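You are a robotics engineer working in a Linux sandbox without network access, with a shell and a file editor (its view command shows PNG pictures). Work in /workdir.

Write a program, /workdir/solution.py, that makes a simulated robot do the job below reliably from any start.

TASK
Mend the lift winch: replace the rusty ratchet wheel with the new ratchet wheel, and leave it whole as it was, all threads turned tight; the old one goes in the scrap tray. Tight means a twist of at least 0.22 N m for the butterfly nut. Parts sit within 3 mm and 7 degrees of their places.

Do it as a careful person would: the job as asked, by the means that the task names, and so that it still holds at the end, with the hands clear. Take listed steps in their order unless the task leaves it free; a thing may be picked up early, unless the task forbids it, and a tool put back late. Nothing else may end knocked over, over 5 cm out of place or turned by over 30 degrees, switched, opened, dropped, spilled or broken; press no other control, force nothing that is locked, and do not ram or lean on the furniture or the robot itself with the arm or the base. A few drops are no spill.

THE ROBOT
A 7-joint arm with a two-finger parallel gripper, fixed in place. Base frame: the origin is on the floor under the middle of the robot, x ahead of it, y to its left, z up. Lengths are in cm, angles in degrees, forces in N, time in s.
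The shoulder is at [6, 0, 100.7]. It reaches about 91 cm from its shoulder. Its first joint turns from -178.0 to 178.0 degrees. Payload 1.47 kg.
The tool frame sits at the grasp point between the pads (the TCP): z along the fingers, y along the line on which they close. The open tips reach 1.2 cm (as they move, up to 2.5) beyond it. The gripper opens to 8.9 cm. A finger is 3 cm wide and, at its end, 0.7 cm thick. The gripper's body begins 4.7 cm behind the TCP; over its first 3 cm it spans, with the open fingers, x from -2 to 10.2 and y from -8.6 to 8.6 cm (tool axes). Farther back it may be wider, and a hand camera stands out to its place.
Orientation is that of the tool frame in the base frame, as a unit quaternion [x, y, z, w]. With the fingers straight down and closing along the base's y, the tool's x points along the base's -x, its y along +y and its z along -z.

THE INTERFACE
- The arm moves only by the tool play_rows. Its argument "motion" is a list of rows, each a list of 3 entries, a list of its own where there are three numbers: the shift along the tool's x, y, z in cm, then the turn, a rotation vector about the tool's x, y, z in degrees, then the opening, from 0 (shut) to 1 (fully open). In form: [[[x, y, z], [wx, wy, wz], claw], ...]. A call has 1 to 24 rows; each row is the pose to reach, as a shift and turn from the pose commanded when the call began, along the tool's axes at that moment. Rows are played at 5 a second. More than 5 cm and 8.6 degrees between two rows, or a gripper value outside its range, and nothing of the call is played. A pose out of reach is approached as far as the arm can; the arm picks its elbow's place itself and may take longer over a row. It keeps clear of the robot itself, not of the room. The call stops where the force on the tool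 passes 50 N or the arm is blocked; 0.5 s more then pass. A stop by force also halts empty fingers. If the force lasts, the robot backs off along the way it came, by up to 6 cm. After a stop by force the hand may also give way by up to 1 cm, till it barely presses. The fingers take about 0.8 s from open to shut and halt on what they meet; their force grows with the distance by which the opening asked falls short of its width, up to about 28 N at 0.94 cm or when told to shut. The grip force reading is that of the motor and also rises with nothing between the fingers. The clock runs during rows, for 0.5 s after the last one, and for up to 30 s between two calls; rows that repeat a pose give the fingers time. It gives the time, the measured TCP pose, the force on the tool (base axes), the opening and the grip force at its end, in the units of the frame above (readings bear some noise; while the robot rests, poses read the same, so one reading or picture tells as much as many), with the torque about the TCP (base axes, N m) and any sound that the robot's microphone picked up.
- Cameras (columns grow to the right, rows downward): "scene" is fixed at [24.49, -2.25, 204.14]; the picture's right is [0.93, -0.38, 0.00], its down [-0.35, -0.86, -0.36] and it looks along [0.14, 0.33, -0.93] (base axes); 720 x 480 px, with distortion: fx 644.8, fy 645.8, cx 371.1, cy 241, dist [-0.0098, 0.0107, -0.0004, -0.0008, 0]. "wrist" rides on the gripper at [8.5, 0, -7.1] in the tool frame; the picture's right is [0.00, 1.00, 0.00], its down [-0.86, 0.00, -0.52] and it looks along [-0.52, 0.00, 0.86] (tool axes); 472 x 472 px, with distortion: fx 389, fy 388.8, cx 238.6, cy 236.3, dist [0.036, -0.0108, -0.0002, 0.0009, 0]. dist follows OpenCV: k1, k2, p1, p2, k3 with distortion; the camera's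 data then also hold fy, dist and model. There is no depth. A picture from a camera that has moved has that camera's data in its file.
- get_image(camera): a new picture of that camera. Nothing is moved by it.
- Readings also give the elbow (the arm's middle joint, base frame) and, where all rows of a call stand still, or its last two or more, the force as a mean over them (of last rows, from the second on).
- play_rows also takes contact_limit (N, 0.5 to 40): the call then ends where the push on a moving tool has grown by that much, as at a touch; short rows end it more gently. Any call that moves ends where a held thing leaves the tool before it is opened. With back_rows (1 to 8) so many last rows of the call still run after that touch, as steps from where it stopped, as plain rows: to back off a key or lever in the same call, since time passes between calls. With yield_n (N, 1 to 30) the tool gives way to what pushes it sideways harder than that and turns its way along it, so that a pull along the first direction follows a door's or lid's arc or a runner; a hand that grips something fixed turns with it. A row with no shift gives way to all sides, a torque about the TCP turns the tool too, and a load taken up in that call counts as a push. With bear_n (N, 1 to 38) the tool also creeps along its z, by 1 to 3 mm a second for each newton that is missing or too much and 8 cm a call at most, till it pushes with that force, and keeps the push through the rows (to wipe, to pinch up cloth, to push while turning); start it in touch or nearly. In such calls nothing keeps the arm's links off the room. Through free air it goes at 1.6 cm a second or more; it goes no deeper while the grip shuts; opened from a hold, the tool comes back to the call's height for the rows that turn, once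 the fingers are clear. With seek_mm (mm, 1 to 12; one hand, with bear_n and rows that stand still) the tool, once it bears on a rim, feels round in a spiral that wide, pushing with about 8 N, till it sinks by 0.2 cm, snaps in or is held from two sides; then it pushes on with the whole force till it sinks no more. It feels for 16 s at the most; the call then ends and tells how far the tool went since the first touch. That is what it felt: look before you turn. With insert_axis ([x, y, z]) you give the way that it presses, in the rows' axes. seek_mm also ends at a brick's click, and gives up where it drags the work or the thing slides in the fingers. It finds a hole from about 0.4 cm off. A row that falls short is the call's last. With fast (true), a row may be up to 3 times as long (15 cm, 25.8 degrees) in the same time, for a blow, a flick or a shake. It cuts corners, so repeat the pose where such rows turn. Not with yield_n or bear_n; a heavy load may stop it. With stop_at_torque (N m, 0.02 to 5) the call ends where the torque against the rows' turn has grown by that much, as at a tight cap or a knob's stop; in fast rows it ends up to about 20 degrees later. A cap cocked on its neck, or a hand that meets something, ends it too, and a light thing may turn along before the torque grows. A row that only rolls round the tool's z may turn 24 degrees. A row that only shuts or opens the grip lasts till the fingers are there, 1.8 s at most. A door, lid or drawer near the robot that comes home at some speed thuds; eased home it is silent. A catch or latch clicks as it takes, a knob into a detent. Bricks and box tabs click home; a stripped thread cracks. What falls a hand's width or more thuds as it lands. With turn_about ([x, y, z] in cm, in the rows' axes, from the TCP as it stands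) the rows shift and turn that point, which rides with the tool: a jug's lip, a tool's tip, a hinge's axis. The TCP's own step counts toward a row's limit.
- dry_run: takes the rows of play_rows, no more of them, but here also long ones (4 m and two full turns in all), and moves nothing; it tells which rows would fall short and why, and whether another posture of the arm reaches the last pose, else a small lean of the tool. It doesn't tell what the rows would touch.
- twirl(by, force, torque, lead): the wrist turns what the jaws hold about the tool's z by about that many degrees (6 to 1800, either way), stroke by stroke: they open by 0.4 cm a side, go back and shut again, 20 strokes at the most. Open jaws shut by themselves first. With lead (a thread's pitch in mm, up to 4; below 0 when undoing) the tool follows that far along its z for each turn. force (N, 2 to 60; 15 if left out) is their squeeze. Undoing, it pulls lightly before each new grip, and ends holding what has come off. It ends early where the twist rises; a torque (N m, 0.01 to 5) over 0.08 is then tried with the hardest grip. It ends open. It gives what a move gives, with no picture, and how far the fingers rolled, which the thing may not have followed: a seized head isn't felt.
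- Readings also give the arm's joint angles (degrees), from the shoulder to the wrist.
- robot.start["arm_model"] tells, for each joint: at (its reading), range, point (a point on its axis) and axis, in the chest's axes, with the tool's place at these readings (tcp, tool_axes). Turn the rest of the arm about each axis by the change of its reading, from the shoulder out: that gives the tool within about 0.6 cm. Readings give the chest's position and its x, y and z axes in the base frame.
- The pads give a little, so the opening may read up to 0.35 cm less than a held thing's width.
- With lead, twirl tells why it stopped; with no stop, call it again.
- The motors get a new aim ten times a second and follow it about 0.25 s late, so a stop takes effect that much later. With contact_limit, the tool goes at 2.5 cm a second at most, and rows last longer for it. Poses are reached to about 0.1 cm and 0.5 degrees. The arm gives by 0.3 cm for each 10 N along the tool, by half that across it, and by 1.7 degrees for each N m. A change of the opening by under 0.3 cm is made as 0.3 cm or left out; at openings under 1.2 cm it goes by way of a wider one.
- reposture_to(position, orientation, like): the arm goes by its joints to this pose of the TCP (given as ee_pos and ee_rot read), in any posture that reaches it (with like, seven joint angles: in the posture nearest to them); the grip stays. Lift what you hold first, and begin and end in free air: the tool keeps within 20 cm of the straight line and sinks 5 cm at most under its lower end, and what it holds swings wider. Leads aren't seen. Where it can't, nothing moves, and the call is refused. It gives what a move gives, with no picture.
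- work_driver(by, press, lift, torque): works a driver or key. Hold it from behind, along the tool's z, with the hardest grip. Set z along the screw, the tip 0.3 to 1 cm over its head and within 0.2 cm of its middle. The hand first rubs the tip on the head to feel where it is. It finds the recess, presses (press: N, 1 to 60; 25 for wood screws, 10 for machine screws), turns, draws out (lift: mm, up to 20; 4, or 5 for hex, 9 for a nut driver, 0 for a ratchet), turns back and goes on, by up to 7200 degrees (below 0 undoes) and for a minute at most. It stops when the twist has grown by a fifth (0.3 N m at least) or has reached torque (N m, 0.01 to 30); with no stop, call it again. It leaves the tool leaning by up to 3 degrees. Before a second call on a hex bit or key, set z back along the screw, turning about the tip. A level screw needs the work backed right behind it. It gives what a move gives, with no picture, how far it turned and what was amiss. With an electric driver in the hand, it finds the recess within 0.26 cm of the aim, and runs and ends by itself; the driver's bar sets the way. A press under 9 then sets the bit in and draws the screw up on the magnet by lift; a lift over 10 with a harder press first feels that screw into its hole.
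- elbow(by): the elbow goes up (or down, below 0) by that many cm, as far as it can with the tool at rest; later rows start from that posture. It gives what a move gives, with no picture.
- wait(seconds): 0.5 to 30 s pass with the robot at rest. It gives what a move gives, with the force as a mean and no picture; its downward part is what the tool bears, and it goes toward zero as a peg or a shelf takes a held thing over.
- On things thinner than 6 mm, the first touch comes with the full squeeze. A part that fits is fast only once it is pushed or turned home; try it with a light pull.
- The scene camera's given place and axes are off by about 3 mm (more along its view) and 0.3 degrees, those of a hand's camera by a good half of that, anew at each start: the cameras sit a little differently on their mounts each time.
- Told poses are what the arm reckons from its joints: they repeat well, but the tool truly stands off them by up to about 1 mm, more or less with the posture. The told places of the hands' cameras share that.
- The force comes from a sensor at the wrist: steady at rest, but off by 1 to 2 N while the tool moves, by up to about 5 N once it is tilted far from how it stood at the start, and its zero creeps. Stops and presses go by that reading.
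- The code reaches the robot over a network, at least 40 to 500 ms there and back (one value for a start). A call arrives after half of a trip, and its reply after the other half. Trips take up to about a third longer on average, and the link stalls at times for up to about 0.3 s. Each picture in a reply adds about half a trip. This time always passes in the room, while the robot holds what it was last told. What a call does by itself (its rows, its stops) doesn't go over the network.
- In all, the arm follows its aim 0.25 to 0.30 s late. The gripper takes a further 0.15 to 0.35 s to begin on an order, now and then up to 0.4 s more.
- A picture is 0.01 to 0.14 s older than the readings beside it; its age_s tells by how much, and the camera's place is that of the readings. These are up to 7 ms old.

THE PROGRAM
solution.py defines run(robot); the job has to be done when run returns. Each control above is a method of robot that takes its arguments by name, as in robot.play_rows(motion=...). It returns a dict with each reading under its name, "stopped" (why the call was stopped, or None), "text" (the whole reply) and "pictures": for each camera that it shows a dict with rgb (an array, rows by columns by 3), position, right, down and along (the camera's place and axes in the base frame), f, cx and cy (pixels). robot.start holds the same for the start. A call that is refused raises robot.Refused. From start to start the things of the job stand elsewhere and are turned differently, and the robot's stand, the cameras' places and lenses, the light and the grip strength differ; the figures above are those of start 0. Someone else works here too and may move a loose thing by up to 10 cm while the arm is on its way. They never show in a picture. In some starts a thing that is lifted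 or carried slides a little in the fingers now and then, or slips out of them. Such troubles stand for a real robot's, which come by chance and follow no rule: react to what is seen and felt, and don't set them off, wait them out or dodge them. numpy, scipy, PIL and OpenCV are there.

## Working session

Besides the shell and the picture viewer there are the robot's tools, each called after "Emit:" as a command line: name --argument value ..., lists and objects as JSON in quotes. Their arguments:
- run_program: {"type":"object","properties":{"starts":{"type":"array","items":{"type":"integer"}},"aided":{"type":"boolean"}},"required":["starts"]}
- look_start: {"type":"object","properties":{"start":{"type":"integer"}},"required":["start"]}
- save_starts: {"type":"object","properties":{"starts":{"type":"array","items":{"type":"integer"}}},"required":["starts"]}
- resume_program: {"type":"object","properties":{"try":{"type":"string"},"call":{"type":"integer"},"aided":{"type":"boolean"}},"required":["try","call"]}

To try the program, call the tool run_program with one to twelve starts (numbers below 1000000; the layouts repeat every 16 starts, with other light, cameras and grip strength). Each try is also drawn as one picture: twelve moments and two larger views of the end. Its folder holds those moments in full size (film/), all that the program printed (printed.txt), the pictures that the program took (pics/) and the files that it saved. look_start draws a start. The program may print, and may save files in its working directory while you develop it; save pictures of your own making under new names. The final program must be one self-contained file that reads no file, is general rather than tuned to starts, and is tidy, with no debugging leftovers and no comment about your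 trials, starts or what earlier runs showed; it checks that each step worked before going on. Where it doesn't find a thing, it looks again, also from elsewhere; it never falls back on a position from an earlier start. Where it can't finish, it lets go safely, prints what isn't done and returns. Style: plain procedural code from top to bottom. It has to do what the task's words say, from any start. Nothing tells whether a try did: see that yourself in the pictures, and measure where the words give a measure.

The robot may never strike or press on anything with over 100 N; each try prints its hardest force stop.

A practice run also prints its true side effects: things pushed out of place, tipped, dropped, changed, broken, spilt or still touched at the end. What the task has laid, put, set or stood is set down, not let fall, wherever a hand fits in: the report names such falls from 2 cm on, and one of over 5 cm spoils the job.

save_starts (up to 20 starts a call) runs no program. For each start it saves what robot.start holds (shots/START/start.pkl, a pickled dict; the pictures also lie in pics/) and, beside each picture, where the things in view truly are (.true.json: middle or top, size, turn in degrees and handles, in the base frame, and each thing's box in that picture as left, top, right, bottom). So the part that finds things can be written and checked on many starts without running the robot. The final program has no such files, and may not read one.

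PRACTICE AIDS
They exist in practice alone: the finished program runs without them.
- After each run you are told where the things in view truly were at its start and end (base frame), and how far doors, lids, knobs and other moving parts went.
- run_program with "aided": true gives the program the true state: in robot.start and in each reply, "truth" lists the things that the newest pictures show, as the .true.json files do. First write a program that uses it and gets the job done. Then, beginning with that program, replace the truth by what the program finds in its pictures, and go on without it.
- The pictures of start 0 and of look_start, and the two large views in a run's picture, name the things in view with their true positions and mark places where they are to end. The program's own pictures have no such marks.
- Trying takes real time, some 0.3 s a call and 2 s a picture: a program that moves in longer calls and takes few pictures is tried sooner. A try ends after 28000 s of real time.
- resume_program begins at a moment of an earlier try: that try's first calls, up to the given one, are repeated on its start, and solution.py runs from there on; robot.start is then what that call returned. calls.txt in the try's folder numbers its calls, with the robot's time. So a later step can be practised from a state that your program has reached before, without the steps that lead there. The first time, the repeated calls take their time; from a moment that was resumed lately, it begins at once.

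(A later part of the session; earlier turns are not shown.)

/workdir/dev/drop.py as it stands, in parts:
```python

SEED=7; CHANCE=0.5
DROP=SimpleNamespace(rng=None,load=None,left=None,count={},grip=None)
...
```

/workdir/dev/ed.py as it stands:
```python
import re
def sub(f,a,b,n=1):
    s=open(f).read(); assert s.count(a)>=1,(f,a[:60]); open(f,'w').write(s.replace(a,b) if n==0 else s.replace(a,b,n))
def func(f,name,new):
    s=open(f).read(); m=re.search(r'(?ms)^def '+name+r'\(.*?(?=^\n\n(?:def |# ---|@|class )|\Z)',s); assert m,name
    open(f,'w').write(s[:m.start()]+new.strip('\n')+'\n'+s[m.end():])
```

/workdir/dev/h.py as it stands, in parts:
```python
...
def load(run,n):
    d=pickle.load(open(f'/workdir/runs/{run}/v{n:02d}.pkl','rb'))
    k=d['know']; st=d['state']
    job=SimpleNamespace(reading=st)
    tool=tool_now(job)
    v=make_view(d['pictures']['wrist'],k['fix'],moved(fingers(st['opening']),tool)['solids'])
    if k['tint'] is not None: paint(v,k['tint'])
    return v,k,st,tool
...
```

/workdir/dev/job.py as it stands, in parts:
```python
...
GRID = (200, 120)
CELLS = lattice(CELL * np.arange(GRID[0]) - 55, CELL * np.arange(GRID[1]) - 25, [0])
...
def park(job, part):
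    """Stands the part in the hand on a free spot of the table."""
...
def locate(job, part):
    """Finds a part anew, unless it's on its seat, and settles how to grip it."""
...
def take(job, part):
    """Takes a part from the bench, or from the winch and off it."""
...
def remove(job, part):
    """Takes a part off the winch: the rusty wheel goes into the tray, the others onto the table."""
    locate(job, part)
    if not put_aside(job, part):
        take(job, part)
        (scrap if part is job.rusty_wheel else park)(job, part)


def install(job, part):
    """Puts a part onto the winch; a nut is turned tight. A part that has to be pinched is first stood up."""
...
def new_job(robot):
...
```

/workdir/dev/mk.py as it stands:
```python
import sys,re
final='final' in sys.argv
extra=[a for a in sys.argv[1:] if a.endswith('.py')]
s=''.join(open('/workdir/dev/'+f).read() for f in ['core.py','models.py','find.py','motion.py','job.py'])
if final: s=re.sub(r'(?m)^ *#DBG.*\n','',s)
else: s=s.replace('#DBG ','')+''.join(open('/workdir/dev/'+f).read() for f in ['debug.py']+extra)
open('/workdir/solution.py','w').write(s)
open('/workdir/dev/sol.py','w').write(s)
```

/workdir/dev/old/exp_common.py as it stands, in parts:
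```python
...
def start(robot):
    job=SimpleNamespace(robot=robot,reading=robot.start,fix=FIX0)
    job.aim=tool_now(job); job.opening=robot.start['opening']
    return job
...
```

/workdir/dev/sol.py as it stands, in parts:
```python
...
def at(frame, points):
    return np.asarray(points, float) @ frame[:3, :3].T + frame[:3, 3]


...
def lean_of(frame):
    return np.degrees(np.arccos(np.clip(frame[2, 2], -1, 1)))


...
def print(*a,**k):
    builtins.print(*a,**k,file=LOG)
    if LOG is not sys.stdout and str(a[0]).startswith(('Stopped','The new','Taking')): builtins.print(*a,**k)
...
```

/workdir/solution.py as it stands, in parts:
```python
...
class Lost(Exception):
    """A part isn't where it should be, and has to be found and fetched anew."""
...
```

```bash
cd /workdir; cat dev/motion.py
```

```text
# ---------------------------------------------------------------- moving the hand
# The job holds the robot, its last reading, the pose and opening last asked for (aim, opening),
# the part in the hand (load) and all that has been found so far.

WIDEST = 8.88
ROOM = 1.6  # how much wider than a part the fingers open
SHOULDER = np.array([6.0, 0.0, 100.7])


class Trouble(Exception):
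    """A step can't be finished."""


class Hemmed(Trouble):
    """A part lies where the fingers can't get at it."""


class Lost(Exception):
    """A part isn't where it should be, and has to be found and fetched anew."""


def bearing(frame):
    """The direction in which a pose lies from the shoulder."""
    return np.degrees(np.arctan2(frame[1, 3] - SHOULDER[1], frame[0, 3] - SHOULDER[0]))


def wrist_turn(tool):
    """How far the hand is turned from facing away from the shoulder."""
    return wrap(yaw_of(tool) - bearing(tool))


def overreach(tool):
    """How far the wrist would lie beyond what the arm reaches with ease."""
    wrist = at(inv(tool), SHOULDER) + 24.7 * Z
    return np.hypot(wrist[2], np.linalg.norm(wrist[:2]) - 7.6) - 64.2


def in_reach(tool):
    """The pose, drawn toward the shoulder as far as is needed to reach it."""
    return pose(-1.15 * max(overreach(tool), 0) * spin(bearing(tool) * Z) @ X) @ tool


def tool_now(job):
    tool = pose(job.reading['ee_pos'])
    tool[:3, :3] = Rotation.from_quat(job.reading['ee_rot']).as_matrix()
    return tool


def way(job, start, goal, step=4.5):
    """Poses from start to goal. The wrist goes round the way that keeps it off its limits."""
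    a, b = (np.append(f[:3, 3], Rotation.from_matrix(f[:3, :3]).as_euler('ZYX', degrees=True)) for f in (start, goal))
    change = np.append(b[:3] - a[:3], wrap(b[3:] - a[3:]))
    if abs(change[3]) > 20:
        unwound = bearing(start) - job.reading['joint angles'][6]
        change[3] = bearing(goal) + wrap(b[3] - bearing(goal)) - unwound - wrap(a[3] - unwound)
    n = int(np.ceil(max(np.linalg.norm(change[:3]) / step, np.abs(change[3:]).sum() / 8, 1e-6)))
    return [pose(v[:3], *v[3:]) for v in np.linspace(a, a + change, n + 1)[1:]]


def playable(job, rows):
    """The rows, with steps put in where one lies too far from the one before."""
    out, last = [], job.aim
    for goal, opening in rows:
        shift, angle = apart(last, goal)
        rolls = shift < 1e-6 and np.allclose(last[:3, 2], goal[:3, 2])
        count = int(np.ceil(max(shift / 4.9, angle / (23.95 if rolls else 8.5), 1)))
        turn = Rotation.from_matrix(goal[:3, :3] @ last[:3, :3].T).as_rotvec(degrees=True)
        step = np.append((goal - last)[:3, 3], turn)
        out += [(nudged(last, step * k / count), opening) for k in range(1, count + 1)]
        last = goal
    return out


def play(job, rows, **options):
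    """Plays rows of (tool pose, opening) and tells whether they were stopped."""
    stopped = False
    while rows and not stopped:
        rows = playable(job, rows)
        batch, rows, motion = rows[:24], rows[24:], []
        for goal, opening in batch:
            step = inv(job.aim) @ goal
            motion.append([step[:3, 3].round(4).tolist(),
                           Rotation.from_matrix(step[:3, :3]).as_rotvec(degrees=True).round(4).tolist(),
                           float(np.clip(opening / WIDEST, 0, 1))])
        job.reading = job.robot.play_rows(motion=motion, **options)
        job.aim, job.opening = batch[-1]
        stopped = bool(job.reading['stopped'])
        if stopped or apart(job.aim, tool_now(job))[0] > 0.6 or 'out of reach' in job.reading['text']:
            job.aim = tool_now(job)
        #DBG log_play(job, motion, options)
        if job.load and has_slipped(job):
            raise Lost(f'the {let_go(job).name} slipped out of the fingers')
    return stopped


def has_slipped(job):
    least = job.load.grip.width * (0.85 if job.load.grip.plain else 0.7) - 0.05
    return job.reading['opening'] < least or 'left the tool' in str(job.reading['stopped'])


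def let_go(job):
    """Opens the fingers and gives up the part in them as fallen."""
    part, job.load = job.load, None
    part.frame, part.dropped = job.aim @ part.held, True
    lose(part, fallen=True)
    set_opening(job, part.grip.width + ROOM)
    return part


def lose(thing, fallen=False):
    """Forgets where a thing is, and notes where to start looking for it. A fallen one may lie any way up."""
    if thing.frame is not None:
        thing.last_seen = at(thing.frame, thing.middle)
    thing.frame, thing.mounted, thing.fallen = None, False, fallen or thing.fallen


def rest(job):
    """Stands still for a moment; gives the force and the torque."""
    play(job, [(job.aim, job.opening)] * 3)
    return np.array(job.reading['wrist_force']), np.array(job.reading['torque'])


def set_opening(job, opening):
    play(job, [(job.aim, opening)])
    return job.reading['opening']


def glide(job, poses, opening=None):
    """Moves through free air, and keeps the aim in step with where the arm arrives."""
    if play(job, [(tool, job.opening if opening is None else opening) for tool in poses]):
        rest(job)
        raise Trouble('the arm was stopped on its way')
    job.aim = pose(0.3 * (tool_now(job) - job.aim)[:3, 3]) @ job.aim


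def creep(job, goal, limit, step=0.25):
    """Moves slowly in a straight line and tells whether a touch of limit N stopped it."""
    start = job.aim
    stopped = play(job, [(tool, job.opening) for tool in way(job, start, goal, step)], contact_limit=limit)
    if stopped:
        line = (goal - start)[:3, 3]
        on_line = pose(line * (line @ (job.aim - goal)[:3, 3]) / max(line @ line, 1e-9)) @ goal
        if apart(on_line, job.aim)[0] < 0.6:
            job.aim = on_line
    return stopped


def raise_elbow(job):
    """Brings the elbow back up; turns of the wrist let it wander."""
    job.reading = job.robot.elbow(by=15)
    job.aim = pose(0.5 * (tool_now(job) - job.aim)[:3, 3]) @ job.aim


def ease_arm(job):
    """Takes the empty hand up and the arm back to its plain posture, if it has wandered from that."""
    angles = job.reading['joint angles']
    if abs(angles[2]) > 35 or abs(angles[4]) > 60 or angles[5] < 10:
        up = raised(job.aim, max(job.winch[2, 3] + 24 - job.aim[2, 3], 0))
        glide(job, way(job, job.aim, in_reach(up)))
        turn = np.clip(-wrist_turn(up), -120, 120)
        goal = in_reach(hand(up[:3, 3], bearing(up) - turn))
        glide(job, way(job, job.aim, goal))
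        try:
            job.reading = job.robot.reposture_to(position=goal[:3, 3].tolist(),
                                                 orientation=Rotation.from_matrix(goal[:3, :3]).as_quat().tolist(),
                                                 like=[bearing(goal), 20, 0, 100, 0, 60, turn])
            job.aim = tool_now(job)
        except job.robot.Refused:
            #DBG traceback.print_exc(file=LOG)
            raise_elbow(job)
        #DBG print('eased', angles, brief(job))


def hand_boxes(opening, gap=0.0):
    """The hand as boxes in the tool frame, (lowest corner, highest corner), with a gap left between the fingers."""
    half, tip = opening / 2, tip_depth(opening)
    layers = ((1.6, 0.9, tip), (1.7, 1.5, tip - 1.5), (2, 2.8, tip - 3.4), (2.2, 4.3, tip - 4.9))
    jaws = [([-x, y0, -12], [x, y1, z])
            for x, out, z in layers for y0, y1 in ((gap / 2, half + out), (-half - out, -gap / 2))]
    palm, camera = ([-2.2, -half, -12], [2.2, half, -4.6]), ([0, -2.6, -30], [10.8, 2.6, -4.6])
    return jaws + [palm, camera, ([-7.5, -6, -40], [5, 6, -7.7])]


@cache
def hand_corners(opening):
    return np.vstack([lattice(*zip(low, high)) for low, high in hand_boxes(opening, opening)])


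def load_box(part):
    points = at(part.held, part.body)
    return points.min(axis=0) - 0.3, points.max(axis=0) + [0.3, 0.3, 1.0]


def others(job, but=None):
    """The things whose places are known, but for one and for what the hand holds."""
    return [thing for thing in job.things if thing.frame is not None and thing is not but and thing is not job.load]


def obstacles(job, but=None):
    return np.vstack([job.card, at(job.winch, job.base['points']), *(at(t.frame, t.body) for t in others(job, but))])


def clearance(points, tool, boxes):
    """How far the nearest of the points lies from boxes that ride with the tool."""
    local = at(inv(tool), points)
    return min(np.linalg.norm(local - np.clip(local, low, high), axis=1).min() for low, high in boxes)


def travel(job, goal, opening=None):
    """Takes the hand up, across and down to the goal, high enough to clear all that is known."""
    if abs(job.reading['joint angles'][2]) > 30:
        raise_elbow(job)
    opening = job.opening if opening is None else opening
    boxes = hand_boxes(max(opening, job.reading['opening'])) + ([load_box(job.load)] if job.load else [])
    points = obstacles(job)
    for height in job.winch[2, 3] + np.arange(10, 36):
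        start, end = (in_reach(raised(tool, max(height - tool[2, 3], 0))) for tool in (job.aim, goal))
        if min(clearance(points, in_reach(tool), boxes) for tool in [start] + way(job, start, end, 1.5)) > 1.5:
            break
    step = 1.8 if job.load else 4.5
    if start[2, 3] > job.aim[2, 3] + 0.3:
        glide(job, way(job, job.aim, start, 0.8 * step))
    down = [end] + way(job, end, goal, 0.8 * step) if end[2, 3] > goal[2, 3] + 0.3 else way(job, end, goal)
    glide(job, [in_reach(tool) for tool in way(job, job.aim, end, step)] + down, opening)


def back_door(job, tool):
    """The pose behind the winch by which the part in the hand goes to or from a pose over its seat.
    That keeps the part away from the table's edge."""
    points, boxes = obstacles(job), hand_boxes(job.reading['opening']) + [load_box(job.load)]
    for shift in ((-7, 8, 1), (-4, 9, 1), (0, 9.5, 1), (0, 5, 1)):
        door = in_reach(pose(job.winch[:3, :3] @ shift) @ tool)
        if all(clearance(points, step, boxes) > 0.5 for step in way(job, tool, door, 1.5)[3:] + [door]):
            return door
    return raised(tool, 0.5)


def handiest(job, tools, opening, but=None):
    """Which of the tool poses leaves the most room, within reach and with little turning or leaning."""
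    points, boxes = obstacles(job, but), hand_boxes(opening)

    def cost(tool):
        turn = wrist_turn(tool)
        return (-10 * min(clearance(points, tool, boxes), 2.5) + 40 * max(overreach(tool), 0)
                + 0.02 * abs(turn - wrist_turn(job.aim)) + 0.4 * max(abs(turn) - 140, 0)
                + 0.4 * (180 - lean_of(tool)))
    return int(np.argmin([cost(tool) for tool in tools]))
```

```bash
cd /workdir/dev; python3 - <<'E'
import pickle, base64, zlib
ks={}
for run,vs in (('034_start171',(10,20,25,30)),):
    for v in vs:
        d=pickle.load(open(f'../runs/{run}/v{v}.pkl','rb'))
        ks[d['state']['time']]=d['know']
        print(v,d['state']['time'],d['know']['load'])
blob=base64.b64encode(zlib.compress(pickle.dumps(ks))).decode()
open('flip.py','w').write(f'''
import base64, zlib
KS=pickle.loads(zlib.decompress(base64.b64decode({blob!r})))
_lay=lay_down
def lay_down(job,spot,slack=1.2):
    part=job.load
    ok=_lay(job,spot,slack)
    for _ in range(2):
        job.reading=job.robot.wait(seconds=1)
        r=job.robot.get_image(camera='wrist')
        builtins.print('laid at lean',round(lean_of(spot),1),[(t.get('centre'),t.get('tilt')) for t in r['truth'] if 'guard' in t['name']])
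    return ok
def run(robot):
    job=new_job(robot)
    k=KS[min(KS,key=lambda t:abs(t-robot.start['time']))]
    job.winch,job.fix,job.tint,job.table,job.card=(k[n] for n in ('winch','fix','tint','table','card'))
    job.behind=(CELLS[:,1]>20).reshape(GRID)&~job.table
    for t in job.things:
        s=k['things'][t.name]; t.frame,t.mounted,t.grip=s['frame'],s['mounted'],s['grip']
    g=job.guard
    g.frame,g.fallen=None,True
    g.last_seen=at(job.aim,[-3,0,0])
    for _ in range(5):
        try:
            locate(job,g)
            builtins.print('found lean',round(lean_of(g.frame)),robot.start['time'],job.reading['time'])
            if lean_of(g.frame)<100: break
            take(job,g); park(job,g)
        except Lost as why: builtins.print(why)
''')
E
python3 mk.py flip.py
```

```text
10 335.2 None
20 461.1 None
25 521.4 None
30 575.7 None
```

Emit:
resume_program --try "034_start171" --call 184 --aided true

```text
start 171: the program ran to its end; ended at 554 s after 36 calls; force stops 0; side effects: none; picture: runs/036_start171/film.png
truly, at the start (base frame, cm): new ratchet wheel middle [38.7, 51.9, 75.1], turned -96.0 degrees; ratchet guard middle [45.7, 32.1, 78.9], turned -45.0 degrees; winch crank middle [41.3, 36.5, 83.4], turned -45.0 degrees; butterfly nut middle [47.8, 30.0, 80.9], turned -45.0 degrees; butterfly nut middle [44.6, 33.2, 83.9], turned -45.0 degrees; scrap top [62.9, 17.7, 74.4], turned -45.0 degrees; scrap tray middle [62.9, 17.7, 75.4], turned -45.0 degrees
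truly, at the end (base frame, cm): new ratchet wheel middle [44.6, 33.2, 79.1], turned -135.0 degrees; ratchet guard middle [27.7, 62.7, 78.6], turned 160.0 degrees; winch crank middle [29.5, 44.1, 76.5], turned -45.0 degrees; butterfly nut middle [58.8, 34.6, 75.0], turned 126.0 degrees; butterfly nut middle [46.4, 48.4, 75.0], turned 115.0 degrees; rusty ratchet wheel middle [63.0, 17.7, 75.5], turned -75.0 degrees; scrap top [62.9, 17.7, 74.4], turned -45.0 degrees; leaflet middle [65.4, 56.9, 87.3], turned -48.0 degrees
found lean 180 461.3 485.6
laid at lean 91.7 [([27.7, 62.7, 78.6], 90)]
laid at lean 91.7 [([27.7, 62.7, 78.6], 90)]
found lean 90 461.3 553.8
```

Emit:
resume_program --try "034_start171" --call 207 --aided true

```text
start 171: the program ran to its end; ended at 610 s after 35 calls; force stops 0; side effects: none; picture: runs/037_start171/film.png
truly, at the start (base frame, cm): new ratchet wheel middle [38.7, 51.9, 75.1], turned -96.0 degrees; ratchet guard middle [45.7, 32.1, 78.9], turned -45.0 degrees; winch crank middle [41.3, 36.5, 83.4], turned -45.0 degrees; butterfly nut middle [47.8, 30.0, 80.9], turned -45.0 degrees; butterfly nut middle [44.6, 33.2, 83.9], turned -45.0 degrees; scrap top [62.9, 17.7, 74.4], turned -45.0 degrees; scrap tray middle [62.9, 17.7, 75.4], turned -45.0 degrees
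truly, at the end (base frame, cm): new ratchet wheel middle [44.6, 33.2, 79.1], turned -135.0 degrees; ratchet guard middle [16.7, 61.1, 78.6], turned 168.0 degrees; winch crank middle [29.5, 44.1, 76.5], turned -45.0 degrees; butterfly nut middle [58.8, 34.6, 75.0], turned 126.0 degrees; butterfly nut middle [46.4, 48.4, 75.0], turned 115.0 degrees; rusty ratchet wheel middle [63.0, 17.7, 75.5], turned -75.0 degrees; scrap top [62.9, 17.7, 74.4], turned -45.0 degrees
found lean 180 521.7 548.5
laid at lean 90.6 [([16.7, 61.1, 78.6], 90)]
laid at lean 90.6 [([16.7, 61.1, 78.6], 90)]
found lean 90 521.7 609.8
```

Emit:
resume_program --try "034_start171" --call 228 --aided true

```text
start 171: the program ran to its end; ended at 669 s after 37 calls; force stops 0; side effects: none; picture: runs/038_start171/film.png
truly, at the start (base frame, cm): new ratchet wheel middle [38.7, 51.9, 75.1], turned -96.0 degrees; ratchet guard middle [45.7, 32.1, 78.9], turned -45.0 degrees; winch crank middle [41.3, 36.5, 83.4], turned -45.0 degrees; butterfly nut middle [47.8, 30.0, 80.9], turned -45.0 degrees; butterfly nut middle [44.6, 33.2, 83.9], turned -45.0 degrees; scrap top [62.9, 17.7, 74.4], turned -45.0 degrees; scrap tray middle [62.9, 17.7, 75.4], turned -45.0 degrees
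truly, at the end (base frame, cm): new ratchet wheel middle [44.6, 33.2, 79.1], turned -135.0 degrees; ratchet guard middle [12.4, 61.8, 78.6], turned 173.0 degrees; winch crank middle [29.5, 44.1, 76.5], turned -45.0 degrees; butterfly nut middle [58.8, 34.6, 75.0], turned 126.0 degrees; butterfly nut middle [46.4, 48.4, 75.0], turned 115.0 degrees; rusty ratchet wheel middle [63.0, 17.7, 75.5], turned -75.0 degrees; scrap top [62.9, 17.7, 74.4], turned -45.0 degrees
found lean 180 576.1 603.2
laid at lean 90.1 [([12.4, 61.8, 78.6], 90)]
laid at lean 90.1 [([12.4, 61.8, 78.6], 90)]
found lean 90 576.1 668.0
```

Emit:
resume_program --try "034_start171" --call 127 --aided true

```text
start 171: the program ran to its end; ended at 433 s after 37 calls; force stops 0; side effects: none; picture: runs/039_start171/film.png
truly, at the start (base frame, cm): new ratchet wheel middle [38.7, 51.9, 75.1], turned -96.0 degrees; ratchet guard middle [45.7, 32.1, 78.9], turned -45.0 degrees; winch crank middle [41.3, 36.5, 83.4], turned -45.0 degrees; butterfly nut middle [47.8, 30.0, 80.9], turned -45.0 degrees; butterfly nut middle [44.6, 33.2, 83.9], turned -45.0 degrees; scrap top [62.9, 17.7, 74.4], turned -45.0 degrees; scrap tray middle [62.9, 17.7, 75.4], turned -45.0 degrees
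truly, at the end (base frame, cm): new ratchet wheel middle [38.7, 51.9, 75.1], turned -96.0 degrees; ratchet guard middle [33.8, 60.2, 78.6], turned -44.0 degrees; winch crank middle [29.5, 44.1, 76.5], turned -45.0 degrees; butterfly nut middle [58.8, 34.6, 75.0], turned 126.0 degrees; butterfly nut middle [46.4, 48.4, 75.0], turned 115.0 degrees; rusty ratchet wheel middle [44.6, 33.2, 79.1], turned -45.0 degrees; scrap top [62.9, 17.7, 74.4], turned -45.0 degrees; leaflet middle [65.4, 56.9, 87.3], turned -48.0 degrees
found lean 180 335.5 367.2
laid at lean 90.1 [([33.8, 60.2, 78.6], 90)]
laid at lean 90.1 [([33.8, 60.2, 78.6], 90)]
found lean 90 335.5 432.8
```

```bash
cd /workdir/dev; python3 - <<'E'
from ed import *
sub('job.py','''        (scrap if part is job.rusty_wheel else park)(job, part)
''','''        (scrap if part is job.rusty_wheel else park)(job, part)
        if part.fallen:
            raise Lost(f'the {part.name} may not stand upright yet')
''')
E
sed -i 's/^SEED=7; CHANCE=0.5/SEED=11; CHANCE=0.4/' drop.py; python3 mk.py drop.py; grep -n -A9 "^def remove" ../solution.py
```

```text
1729:def remove(job, part):
1730-    """Takes a part off the winch: the rusty wheel goes into the tray, the others onto the table."""
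1731-    locate(job, part)
1732-    if not put_aside(job, part):
1733-        take(job, part)
1734-        (scrap if part is job.rusty_wheel else park)(job, part)
1735-        if part.fallen:
1736-            raise Lost(f'the {part.name} may not stand upright yet')
1737-
1738-
```

Emit:
run_program --starts '[100,101,102,103,104,105,106,107,108,109,110,111]' --aided true

```text
start 100: the program ran to its end; ended at 1014 s after 465 calls; force stops 0; side effects: none; picture: runs/040_start100/film.png
truly, at the start (base frame, cm): new ratchet wheel middle [41.9, 49.6, 75.1], turned -177.0 degrees; ratchet guard middle [45.7, 32.1, 78.9], turned -45.0 degrees; winch crank middle [41.3, 36.5, 83.4], turned -45.0 degrees; butterfly nut middle [47.8, 30.0, 80.9], turned -45.0 degrees; butterfly nut middle [44.6, 33.2, 83.9], turned -45.0 degrees; rusty ratchet wheel middle [44.6, 33.2, 79.1], turned -45.0 degrees; scrap top [62.9, 17.7, 74.4], turned -45.0 degrees; scrap tray middle [62.9, 17.7, 75.4], turned -45.0 degrees
truly, at the end (base frame, cm): new ratchet wheel middle [44.6, 33.2, 79.1], turned 135.0 degrees; ratchet guard middle [45.8, 32.1, 78.9], turned -45.0 degrees; winch crank middle [41.4, 36.6, 83.4], turned -47.0 degrees; butterfly nut middle [47.8, 30.0, 80.9], turned 59.0 degrees; butterfly nut middle [44.6, 33.2, 83.9], turned 110.0 degrees; rusty ratchet wheel middle [63.1, 17.8, 75.5], turned -75.0 degrees; scrap top [62.9, 17.7, 74.4], turned -45.0 degrees; leaflet middle [71.0, 43.6, 87.3], turned -48.0 degrees; scrap tray middle [62.9, 17.7, 75.4], turned -45.0 degrees
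The new wheel is in, the rusty one is in the tray, and both nuts are tight.

start 101: the program ran to its end; ended at 936 s after 357 calls; force stops 0; side effects: lw nut0 on the floor; picture: runs/040_start101/film.png
truly, at the start (base frame, cm): new ratchet wheel middle [25.3, 40.5, 75.1], turned 78.0 degrees; ratchet guard middle [42.1, 28.6, 78.9], turned -45.0 degrees; winch crank middle [37.7, 33.0, 83.4], turned -45.0 degrees; butterfly nut middle [44.3, 26.4, 80.9], turned -45.0 degrees; butterfly nut middle [41.0, 29.7, 83.9], turned -45.0 degrees; scrap top [59.4, 14.1, 74.4], turned -45.0 degrees
truly, at the end (base frame, cm): new ratchet wheel middle [41.0, 29.7, 79.1], turned 44.0 degrees; ratchet guard middle [42.2, 28.6, 78.9], turned -45.0 degrees; winch crank middle [33.2, 48.4, 76.5], turned -46.0 degrees; butterfly nut middle [-39.2, 19.7, 0.7], turned 169.0 degrees; butterfly nut middle [40.7, 51.3, 75.0], turned 130.0 degrees; rusty ratchet wheel middle [59.4, 14.0, 75.5], turned -76.0 degrees; scrap top [59.4, 14.1, 74.4], turned -45.0 degrees; scrap tray middle [59.4, 14.1, 75.4], turned -45.0 degrees; leaflet middle [71.2, 36.1, 87.3], turned -48.0 degrees
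Stopped: the guard's nut can't be found. Not done: install the guard's nut, install the crank, install the crank's nut.

start 102: the program ran to its end; ended at 997 s after 477 calls; force stops 0; side effects: none; picture: runs/040_start102/film.png
truly, at the start (base frame, cm): new ratchet wheel middle [66.3, -17.6, 75.1], turned -78.0 degrees; ratchet guard middle [35.7, -35.1, 78.9], turned -135.0 degrees; winch crank middle [40.1, -30.6, 83.4], turned -135.0 degrees; butterfly nut middle [33.5, -37.2, 80.9], turned -135.0 degrees; butterfly nut middle [36.8, -33.9, 83.9], turned -135.0 degrees; scrap top [21.2, -52.3, 74.4], turned -135.0 degrees
truly, at the end (base frame, cm): ratchet guard middle [35.6, -35.1, 78.9], turned -135.0 degrees; winch crank middle [40.1, -30.7, 83.4], turned -137.0 degrees; butterfly nut middle [33.5, -37.2, 80.9], turned 96.0 degrees; butterfly nut middle [36.8, -33.9, 83.9], turned 22.0 degrees; rusty ratchet wheel middle [21.3, -52.2, 76.0], turned -44.0 degrees; scrap top [21.2, -52.3, 74.4], turned -135.0 degrees; scrap tray middle [21.2, -52.3, 75.4], turned -135.0 degrees; leaflet middle [43.4, -69.6, 87.3], turned -128.0 degrees
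The new wheel is in, the rusty one is in the tray, and both nuts are tight.

start 103: the program ran to its end; ended at 898 s after 404 calls; force stops 0; side effects: none; picture: runs/040_start103/film.png
truly, at the start (base frame, cm): new ratchet wheel middle [54.0, 53.1, 75.1], turned 151.0 degrees; ratchet guard middle [49.2, 42.7, 78.9], turned -45.0 degrees; winch crank middle [44.8, 47.1, 83.4], turned -45.0 degrees; butterfly nut middle [51.3, 40.6, 80.9], turned -45.0 degrees; butterfly nut middle [48.1, 43.8, 83.9], turned -45.0 degrees; scrap top [66.5, 28.3, 74.4], turned -45.0 degrees
truly, at the end (base frame, cm): ratchet guard middle [49.3, 42.8, 78.9], turned -45.0 degrees; winch crank middle [44.9, 47.2, 83.4], turned -47.0 degrees; butterfly nut middle [51.3, 40.6, 80.9], turned 68.0 degrees; butterfly nut middle [48.1, 43.8, 83.9], turned 116.0 degrees; rusty ratchet wheel middle [66.6, 28.2, 75.5], turned -76.0 degrees; scrap top [66.5, 28.3, 74.4], turned -45.0 degrees; scrap tray middle [66.5, 28.3, 75.4], turned -45.0 degrees; leaflet middle [75.6, 59.2, 87.3], turned -55.0 degrees
The new wheel is in, the rusty one is in the tray, and both nuts are tight.

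start 104: the program ran to its end; ended at 1045 s after 483 calls; force stops 0; side effects: none; picture: runs/040_start104/film.png
truly, at the start (base frame, cm): new ratchet wheel middle [40.7, 45.3, 75.1], turned 134.0 degrees; ratchet guard middle [52.8, 39.2, 78.9], turned -45.0 degrees; winch crank middle [48.3, 43.6, 83.4], turned -45.0 degrees; butterfly nut middle [54.9, 37.0, 80.9], turned -45.0 degrees; butterfly nut middle [51.6, 40.3, 83.9], turned -45.0 degrees; scrap top [70.0, 24.7, 74.4], turned -45.0 degrees
truly, at the end (base frame, cm): ratchet guard middle [52.8, 39.3, 78.9], turned -45.0 degrees; winch crank middle [48.4, 43.7, 83.4], turned -47.0 degrees; butterfly nut middle [54.9, 37.0, 80.9], turned -118.0 degrees; butterfly nut middle [51.6, 40.3, 83.9], turned -69.0 degrees; rusty ratchet wheel middle [70.0, 24.6, 75.5], turned -75.0 degrees; scrap top [70.0, 24.7, 74.4], turned -45.0 degrees; leaflet middle [75.5, 49.1, 87.3], turned -33.0 degrees; scrap tray middle [70.0, 24.7, 75.4], turned -45.0 degrees
Taking the crank off, since the crank's nut lies where the fingers can't get at it.
The new wheel is in, the rusty one is in the tray, and both nuts are tight.

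start 105: the program ran to its end; ended at 918 s after 430 calls; force stops 0; side effects: none; picture: runs/040_start105/film.png
truly, at the start (base frame, cm): new ratchet wheel middle [52.4, 44.2, 75.1], turned 89.0 degrees; ratchet guard middle [42.2, 42.7, 78.9], turned -45.0 degrees; winch crank middle [37.7, 47.1, 83.4], turned -45.0 degrees; butterfly nut middle [44.3, 40.6, 80.9], turned -45.0 degrees; butterfly nut middle [41.0, 43.8, 83.9], turned -45.0 degrees; scrap top [59.4, 28.3, 74.4], turned -45.0 degrees
truly, at the end (base frame, cm): ratchet guard middle [42.2, 42.7, 78.9], turned -45.0 degrees; winch crank middle [37.8, 47.2, 83.4], turned -47.0 degrees; butterfly nut middle [44.3, 40.6, 80.9], turned -108.0 degrees; butterfly nut middle [41.0, 43.8, 83.9], turned -60.0 degrees; rusty ratchet wheel middle [59.4, 28.2, 75.5], turned -74.0 degrees; leaflet middle [57.9, 66.3, 87.3], turned -38.0 degrees; scrap tray middle [59.4, 28.3, 75.4], turned -45.0 degrees
The new wheel is in, the rusty one is in the tray, and both nuts are tight.

start 106: the program ran to its end; ended at 1118 s after 474 calls; force stops 0; side effects: none; picture: runs/040_start106/film.png
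truly, at the start (base frame, cm): new ratchet wheel middle [62.6, 6.5, 75.1], turned 143.0 degrees; ratchet guard middle [60.0, -9.6, 78.9], turned -90.0 degrees; winch crank middle [60.0, -3.3, 83.4], turned -90.0 degrees; butterfly nut middle [60.0, -12.6, 80.9], turned -90.0 degrees; butterfly nut middle [60.0, -8.0, 83.9], turned -90.0 degrees; scrap top [62.0, -32.0, 74.4], turned -90.0 degrees; scrap tray middle [62.0, -32.0, 75.4], turned -90.0 degrees
truly, at the end (base frame, cm): ratchet guard middle [60.0, -9.6, 78.9], turned -90.0 degrees; winch crank middle [60.1, -3.4, 83.4], turned -92.0 degrees; butterfly nut middle [60.0, -12.6, 80.9], turned -170.0 degrees; butterfly nut middle [60.0, -8.0, 83.9], turned -119.0 degrees; rusty ratchet wheel middle [62.0, -32.1, 75.5], turned 120.0 degrees; scrap top [62.0, -32.0, 74.4], turned -90.0 degrees; leaflet middle [82.7, -8.1, 87.3], turned -90.0 degrees; scrap tray middle [62.0, -32.0, 75.4], turned -90.0 degrees
The new wheel is in, the rusty one is in the tray, and both nuts are tight.

start 107: the program ran to its end; ended at 1079 s after 506 calls; force stops 0; side effects: none; picture: runs/040_start107/film.png
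truly, at the start (base frame, cm): new ratchet wheel middle [38.7, 51.9, 75.1], turned -96.0 degrees; ratchet guard middle [45.7, 32.1, 78.9], turned -45.0 degrees; winch crank middle [41.3, 36.5, 83.4], turned -45.0 degrees; butterfly nut middle [47.8, 30.0, 80.9], turned -45.0 degrees; butterfly nut middle [44.6, 33.2, 83.9], turned -45.0 degrees; scrap top [62.9, 17.7, 74.4], turned -45.0 degrees
truly, at the end (base frame, cm): ratchet guard middle [45.7, 32.0, 78.9], turned -45.0 degrees; winch crank middle [41.4, 36.6, 83.4], turned -47.0 degrees; butterfly nut middle [47.8, 30.0, 80.9], turned 60.0 degrees; butterfly nut middle [44.6, 33.2, 83.9], turned 110.0 degrees; rusty ratchet wheel middle [62.9, 17.6, 75.5], turned -90.0 degrees; scrap top [62.9, 17.7, 74.4], turned -45.0 degrees; scrap tray middle [62.9, 17.7, 75.4], turned -45.0 degrees; leaflet middle [65.4, 56.9, 87.3], turned -48.0 degrees
The new wheel is in, the rusty one is in the tray, and both nuts are tight.

start 108: the program ran to its end; ended at 1200 s after 531 calls; force stops 0; side effects: none; picture: runs/040_start108/film.png
truly, at the start (base frame, cm): new ratchet wheel middle [29.7, 61.1, 75.1], turned -81.0 degrees; ratchet guard middle [49.2, 49.8, 78.9], turned -45.0 degrees; winch crank middle [44.8, 54.2, 83.4], turned -45.0 degrees; butterfly nut middle [51.3, 47.6, 80.9], turned -45.0 degrees; butterfly nut middle [48.1, 50.9, 83.9], turned -45.0 degrees; scrap top [66.5, 35.3, 74.4], turned -45.0 degrees
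truly, at the end (base frame, cm): ratchet guard middle [49.3, 49.7, 78.9], turned -45.0 degrees; winch crank middle [44.9, 54.3, 83.4], turned -47.0 degrees; butterfly nut middle [51.3, 47.6, 80.9], turned -110.0 degrees; butterfly nut middle [48.1, 50.9, 83.9], turned -60.0 degrees; rusty ratchet wheel middle [66.6, 35.5, 75.5], turned -75.0 degrees; scrap top [66.6, 35.4, 74.4], turned -46.0 degrees; leaflet middle [70.4, 64.2, 87.3], turned -61.0 degrees; scrap tray middle [66.6, 35.4, 75.4], turned -46.0 degrees
The new wheel is in, the rusty one is in the tray, and both nuts are tight.

start 109: the program ran to its end; ended at 1119 s after 503 calls; force stops 0; side effects: none; picture: runs/040_start109/film.png
truly, at the start (base frame, cm): new ratchet wheel middle [38.3, 39.5, 75.1], turned 51.0 degrees; ratchet guard middle [49.2, 42.7, 78.9], turned -45.0 degrees; winch crank middle [44.8, 47.1, 83.4], turned -45.0 degrees; butterfly nut middle [51.3, 40.6, 80.9], turned -45.0 degrees; butterfly nut middle [48.1, 43.8, 83.9], turned -45.0 degrees; scrap top [66.5, 28.3, 74.4], turned -45.0 degrees; scrap tray middle [66.5, 28.3, 75.4], turned -45.0 degrees
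truly, at the end (base frame, cm): ratchet guard middle [49.3, 42.7, 78.9], turned -45.0 degrees; winch crank middle [44.9, 47.2, 83.4], turned -47.0 degrees; butterfly nut middle [51.3, 40.6, 80.9], turned 66.0 degrees; butterfly nut middle [48.1, 43.8, 83.9], turned -63.0 degrees; rusty ratchet wheel middle [66.5, 28.3, 75.5], turned -75.0 degrees; scrap top [66.5, 28.3, 74.4], turned -45.0 degrees; scrap tray middle [66.5, 28.3, 75.4], turned -45.0 degrees; leaflet middle [82.2, 58.3, 87.3], turned -44.0 degrees
The new wheel is in, the rusty one is in the tray, and both nuts are tight.

start 110: the program ran to its end; ended at 821 s after 388 calls; force stops 0; side effects: none; picture: runs/040_start110/film.png
truly, at the start (base frame, cm): new ratchet wheel middle [25.8, 49.7, 75.1], turned -19.0 degrees; ratchet guard middle [45.7, 39.2, 78.9], turned -45.0 degrees; winch crank middle [41.3, 43.6, 83.4], turned -45.0 degrees; butterfly nut middle [47.8, 37.0, 80.9], turned -45.0 degrees; butterfly nut middle [44.6, 40.3, 83.9], turned -45.0 degrees; rusty ratchet wheel middle [44.6, 40.3, 79.1], turned -45.0 degrees; scrap top [62.9, 24.7, 74.4], turned -45.0 degrees
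truly, at the end (base frame, cm): ratchet guard middle [45.7, 39.3, 78.9], turned -45.0 degrees; winch crank middle [41.3, 43.7, 83.4], turned -47.0 degrees; butterfly nut middle [47.8, 37.0, 80.9], turned 66.0 degrees; butterfly nut middle [44.6, 40.3, 83.9], turned -64.0 degrees; rusty ratchet wheel middle [62.9, 24.7, 75.5], turned -74.0 degrees; scrap top [62.9, 24.7, 74.4], turned -45.0 degrees; scrap tray middle [62.9, 24.7, 75.4], turned -45.0 degrees; leaflet middle [71.7, 57.5, 87.3], turned -44.0 degrees
The new wheel is in, the rusty one is in the tray, and both nuts are tight.

start 111: the program ran to its end; ended at 576 s after 252 calls; force stops 0; side effects: lw guard on the floor; picture: runs/040_start111/film.png
truly, at the start (base frame, cm): new ratchet wheel middle [58.6, 17.3, 75.1], turned 53.0 degrees; ratchet guard middle [65.0, 0.4, 78.9], turned -90.0 degrees; winch crank middle [65.0, 6.7, 83.4], turned -90.0 degrees; butterfly nut middle [65.0, -2.6, 80.9], turned -90.0 degrees; butterfly nut middle [65.0, 2.0, 83.9], turned -90.0 degrees; scrap top [67.0, -22.0, 74.4], turned -90.0 degrees
truly, at the end (base frame, cm): new ratchet wheel middle [65.0, 2.0, 79.1], turned 0.0 degrees; ratchet guard middle [36.2, 8.9, 0.9], turned -32.0 degrees; winch crank middle [71.0, 21.2, 76.5], turned 90.0 degrees; butterfly nut middle [69.6, -10.9, 75.0], turned 88.0 degrees; butterfly nut middle [63.5, 23.1, 75.0], turned -88.0 degrees; rusty ratchet wheel middle [67.0, -21.8, 75.5], turned -120.0 degrees; scrap top [67.0, -22.0, 74.4], turned -90.0 degrees; scrap tray middle [67.0, -22.0, 75.4], turned -90.0 degrees; leaflet middle [90.3, -17.6, 87.3], turned -97.0 degrees
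Stopped: the ratchet guard can't be found. Not done: install the ratchet guard, install the guard's nut, install the crank, install the crank's nut.
```

```bash
cd /workdir; grep -c "^DROP" runs/040_*/log.txt | tr '\n' ' '; echo; for s in 101 111; do echo "=== $s"; grep -n "^DROP\|anew\|=====\|^pinch\|^lay\|^push\|^winch\|!!" runs/040_start$s/log.txt | cut -c1-200; done; echo; grep -h "may not stand" runs/040_*/log.txt | sort | uniq -c
```

```text
runs/040_start100/log.txt:5 runs/040_start101/log.txt:3 runs/040_start102/log.txt:8 runs/040_start103/log.txt:4 runs/040_start104/log.txt:5 runs/040_start105/log.txt:4 runs/040_start106/log.txt:5 runs/040_start107/log.txt:6 runs/040_start108/log.txt:5 runs/040_start109/log.txt:4 runs/040_start110/log.txt:3 runs/040_start111/log.txt:2 
=== 101
9:winch [41.03 29.64 73.91] ypr [-45.1   0.    0. ] 0.7799161672592163 fix [-0.19 -0.14 -0.05] ypr [ 0.  -0.1 -0.2]
12:winch [41.03 29.64 74.01] ypr [-45.1   0.    0. ] 0.7798953652381897 fix [-0.19 -0.09 -0.13] ypr [ 0.  -0.1 -0.2]
17:===== remove crank's nut 44.2
33:lay crank's nut True 0.06251540377780884 [([44.3, 26.4, 80.9], -45.0, 0), ([40.7, 51.3, 75.0], 130.0, 0)]
34:===== remove crank 180.0
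39:lay crank True 0.3941950659317257 [([33.0, 48.4, 76.7], -45.0, 15)]
40:===== remove guard's nut 208.9
54:DROP guard's nut [1.1 4.  8.1] plain 332.9
55:Beginning the step anew: the guard's nut slipped out of the fingers.
64:pinch guard's nut [54.57 33.25 77.24] ypr [ -43.5   24.6 -169. ] 3.68 in hand [0.98 0.   2.19] [ 1.1 16.7] 15 [-0.13 -0.12  0.98]
71:lay guard's nut True -0.15821456419897117 [([22.7, 48.2, 76.0], -144.0, 7), ([40.7, 51.3, 75.0], 130.0, 0)]
72:===== remove ratchet guard 398.8
77:lay ratchet guard True 0.0823654703456782 [([22.7, 59.6, 75.0], -45.0, 0)]
78:===== remove rusty wheel 432.9
82:lay rusty wheel True 0.2727937555248303 [([59.4, 14.0, 75.5], -76.0, 0)]
86:===== install new wheel 469.7
95:===== install ratchet guard 506.4
99:   !! 523.3 stopped in row 4: the held thing left the tool; the commanded pose is now the measured one
100:Beginning the step anew: the ratchet guard slipped out of the fingers.
111:DROP ratchet guard [-32.3   9.5   8.1] plain 563.2
112:Beginning the step anew: the ratchet guard slipped out of the fingers.
123:DROP ratchet guard [-29.3   9.5   8.2] plain 605.1
124:   !! 609.0 heard: thud
125:Beginning the step anew: the ratchet guard slipped out of the fingers.
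133:pinch ratchet guard [22.46 47.54 76.61] ypr [135.1  25.  180. ] 5.81 in hand [1.02 0.   2.17] [  0.  105.4] 94 [-0. -0.  1.]
140:lay ratchet guard True -0.11427572102530803 [([13.4, 55.6, 78.6], 171.0, 90)]
141:Beginning the step anew: the ratchet guard had to be stood up first.
149:pinch ratchet guard [14.38 55.1  81.77] ypr [-19.2  25.  180. ] 5.81 in hand [ 1.13 -0.    2.97] [0.  5.1] -7 [0. 0. 1.]
156:lay ratchet guard True -0.13357497177813116 [([14.1, 55.9, 75.3], -9.0, 4)]
157:Beginning the step anew: the ratchet guard had to be stood up first.
166:===== install guard's nut 763.9
176:pinch guard's nut [47.75 21.36 77.51] ypr [-85.4 -11.8 169.8] 0.4 in hand [0.48 0.03 2.79] [0. 0.] -1 [0.17 0.01 0.98]
228:pinch guard's nut [34.61 38.46 76.89] ypr [128.7   0.  180. ] 3.68 in hand [-0.72 -0.03  1.86] [0.3 2.1] -8 [-0. -0.  1.]
=== 111
9:winch [64.96  2.05 73.43] ypr [-89.9   0.    0. ] 0.8071966767311096 fix [-0.15 -0.33 -0.12] ypr [ 0.   0.  -0.2]
12:winch [64.96  2.05 73.93] ypr [-89.9   0.    0. ] 0.8054187893867493 fix [-0.15 -0.07 -0.55] ypr [ 0.   0.  -0.2]
17:===== remove crank's nut 34.9
32:lay crank's nut True 0.002557554812398166 [([65.0, -2.6, 80.9], -90.0, 0), ([63.5, 23.1, 75.0], -88.0, 0)]
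33:===== remove crank 150.3
38:lay crank True 0.28621320188985067 [([71.0, 21.1, 76.7], 90.0, 14)]
39:===== remove guard's nut 176.2
55:lay guard's nut True 0.022319572407681676 [([69.6, -10.9, 75.0], 88.0, 0), ([63.5, 23.1, 75.0], -88.0, 0)]
56:===== remove ratchet guard 288.5
61:lay ratchet guard True 0.07161902989167857 [([63.9, 34.5, 75.0], -90.0, 0)]
62:===== remove rusty wheel 315.3
66:lay rusty wheel True -0.02383687078861385 [([67.1, -21.9, 75.5], -120.0, 0)]
70:===== install new wheel 343.9
79:===== install ratchet guard 371.1
85:DROP ratchet guard [-3.5  4.  11.7] plain 388.1
86:Beginning the step anew: the ratchet guard slipped out of the fingers.
94:pinch ratchet guard [76.33  3.19 76.83] ypr [-102.5   25.  -180. ] 5.81 in hand [1.45 0.01 2.41] [  0.  105.2] 96 [ 0. -0.  1.]
98:DROP ratchet guard [-19.5  -6.3  11.6] pinch 430.5
99:   !! 436.4 heard: thud, thud
100:Beginning the step anew: the ratchet guard slipped out of the fingers.

      4 Beginning the step anew: the crank may not stand upright yet.
      1 Beginning the step anew: the crank's nut may not stand upright yet.
      2 Beginning the step anew: the guard's nut may not stand upright yet.
      2 Beginning the step anew: the ratchet guard may not stand upright yet.
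```

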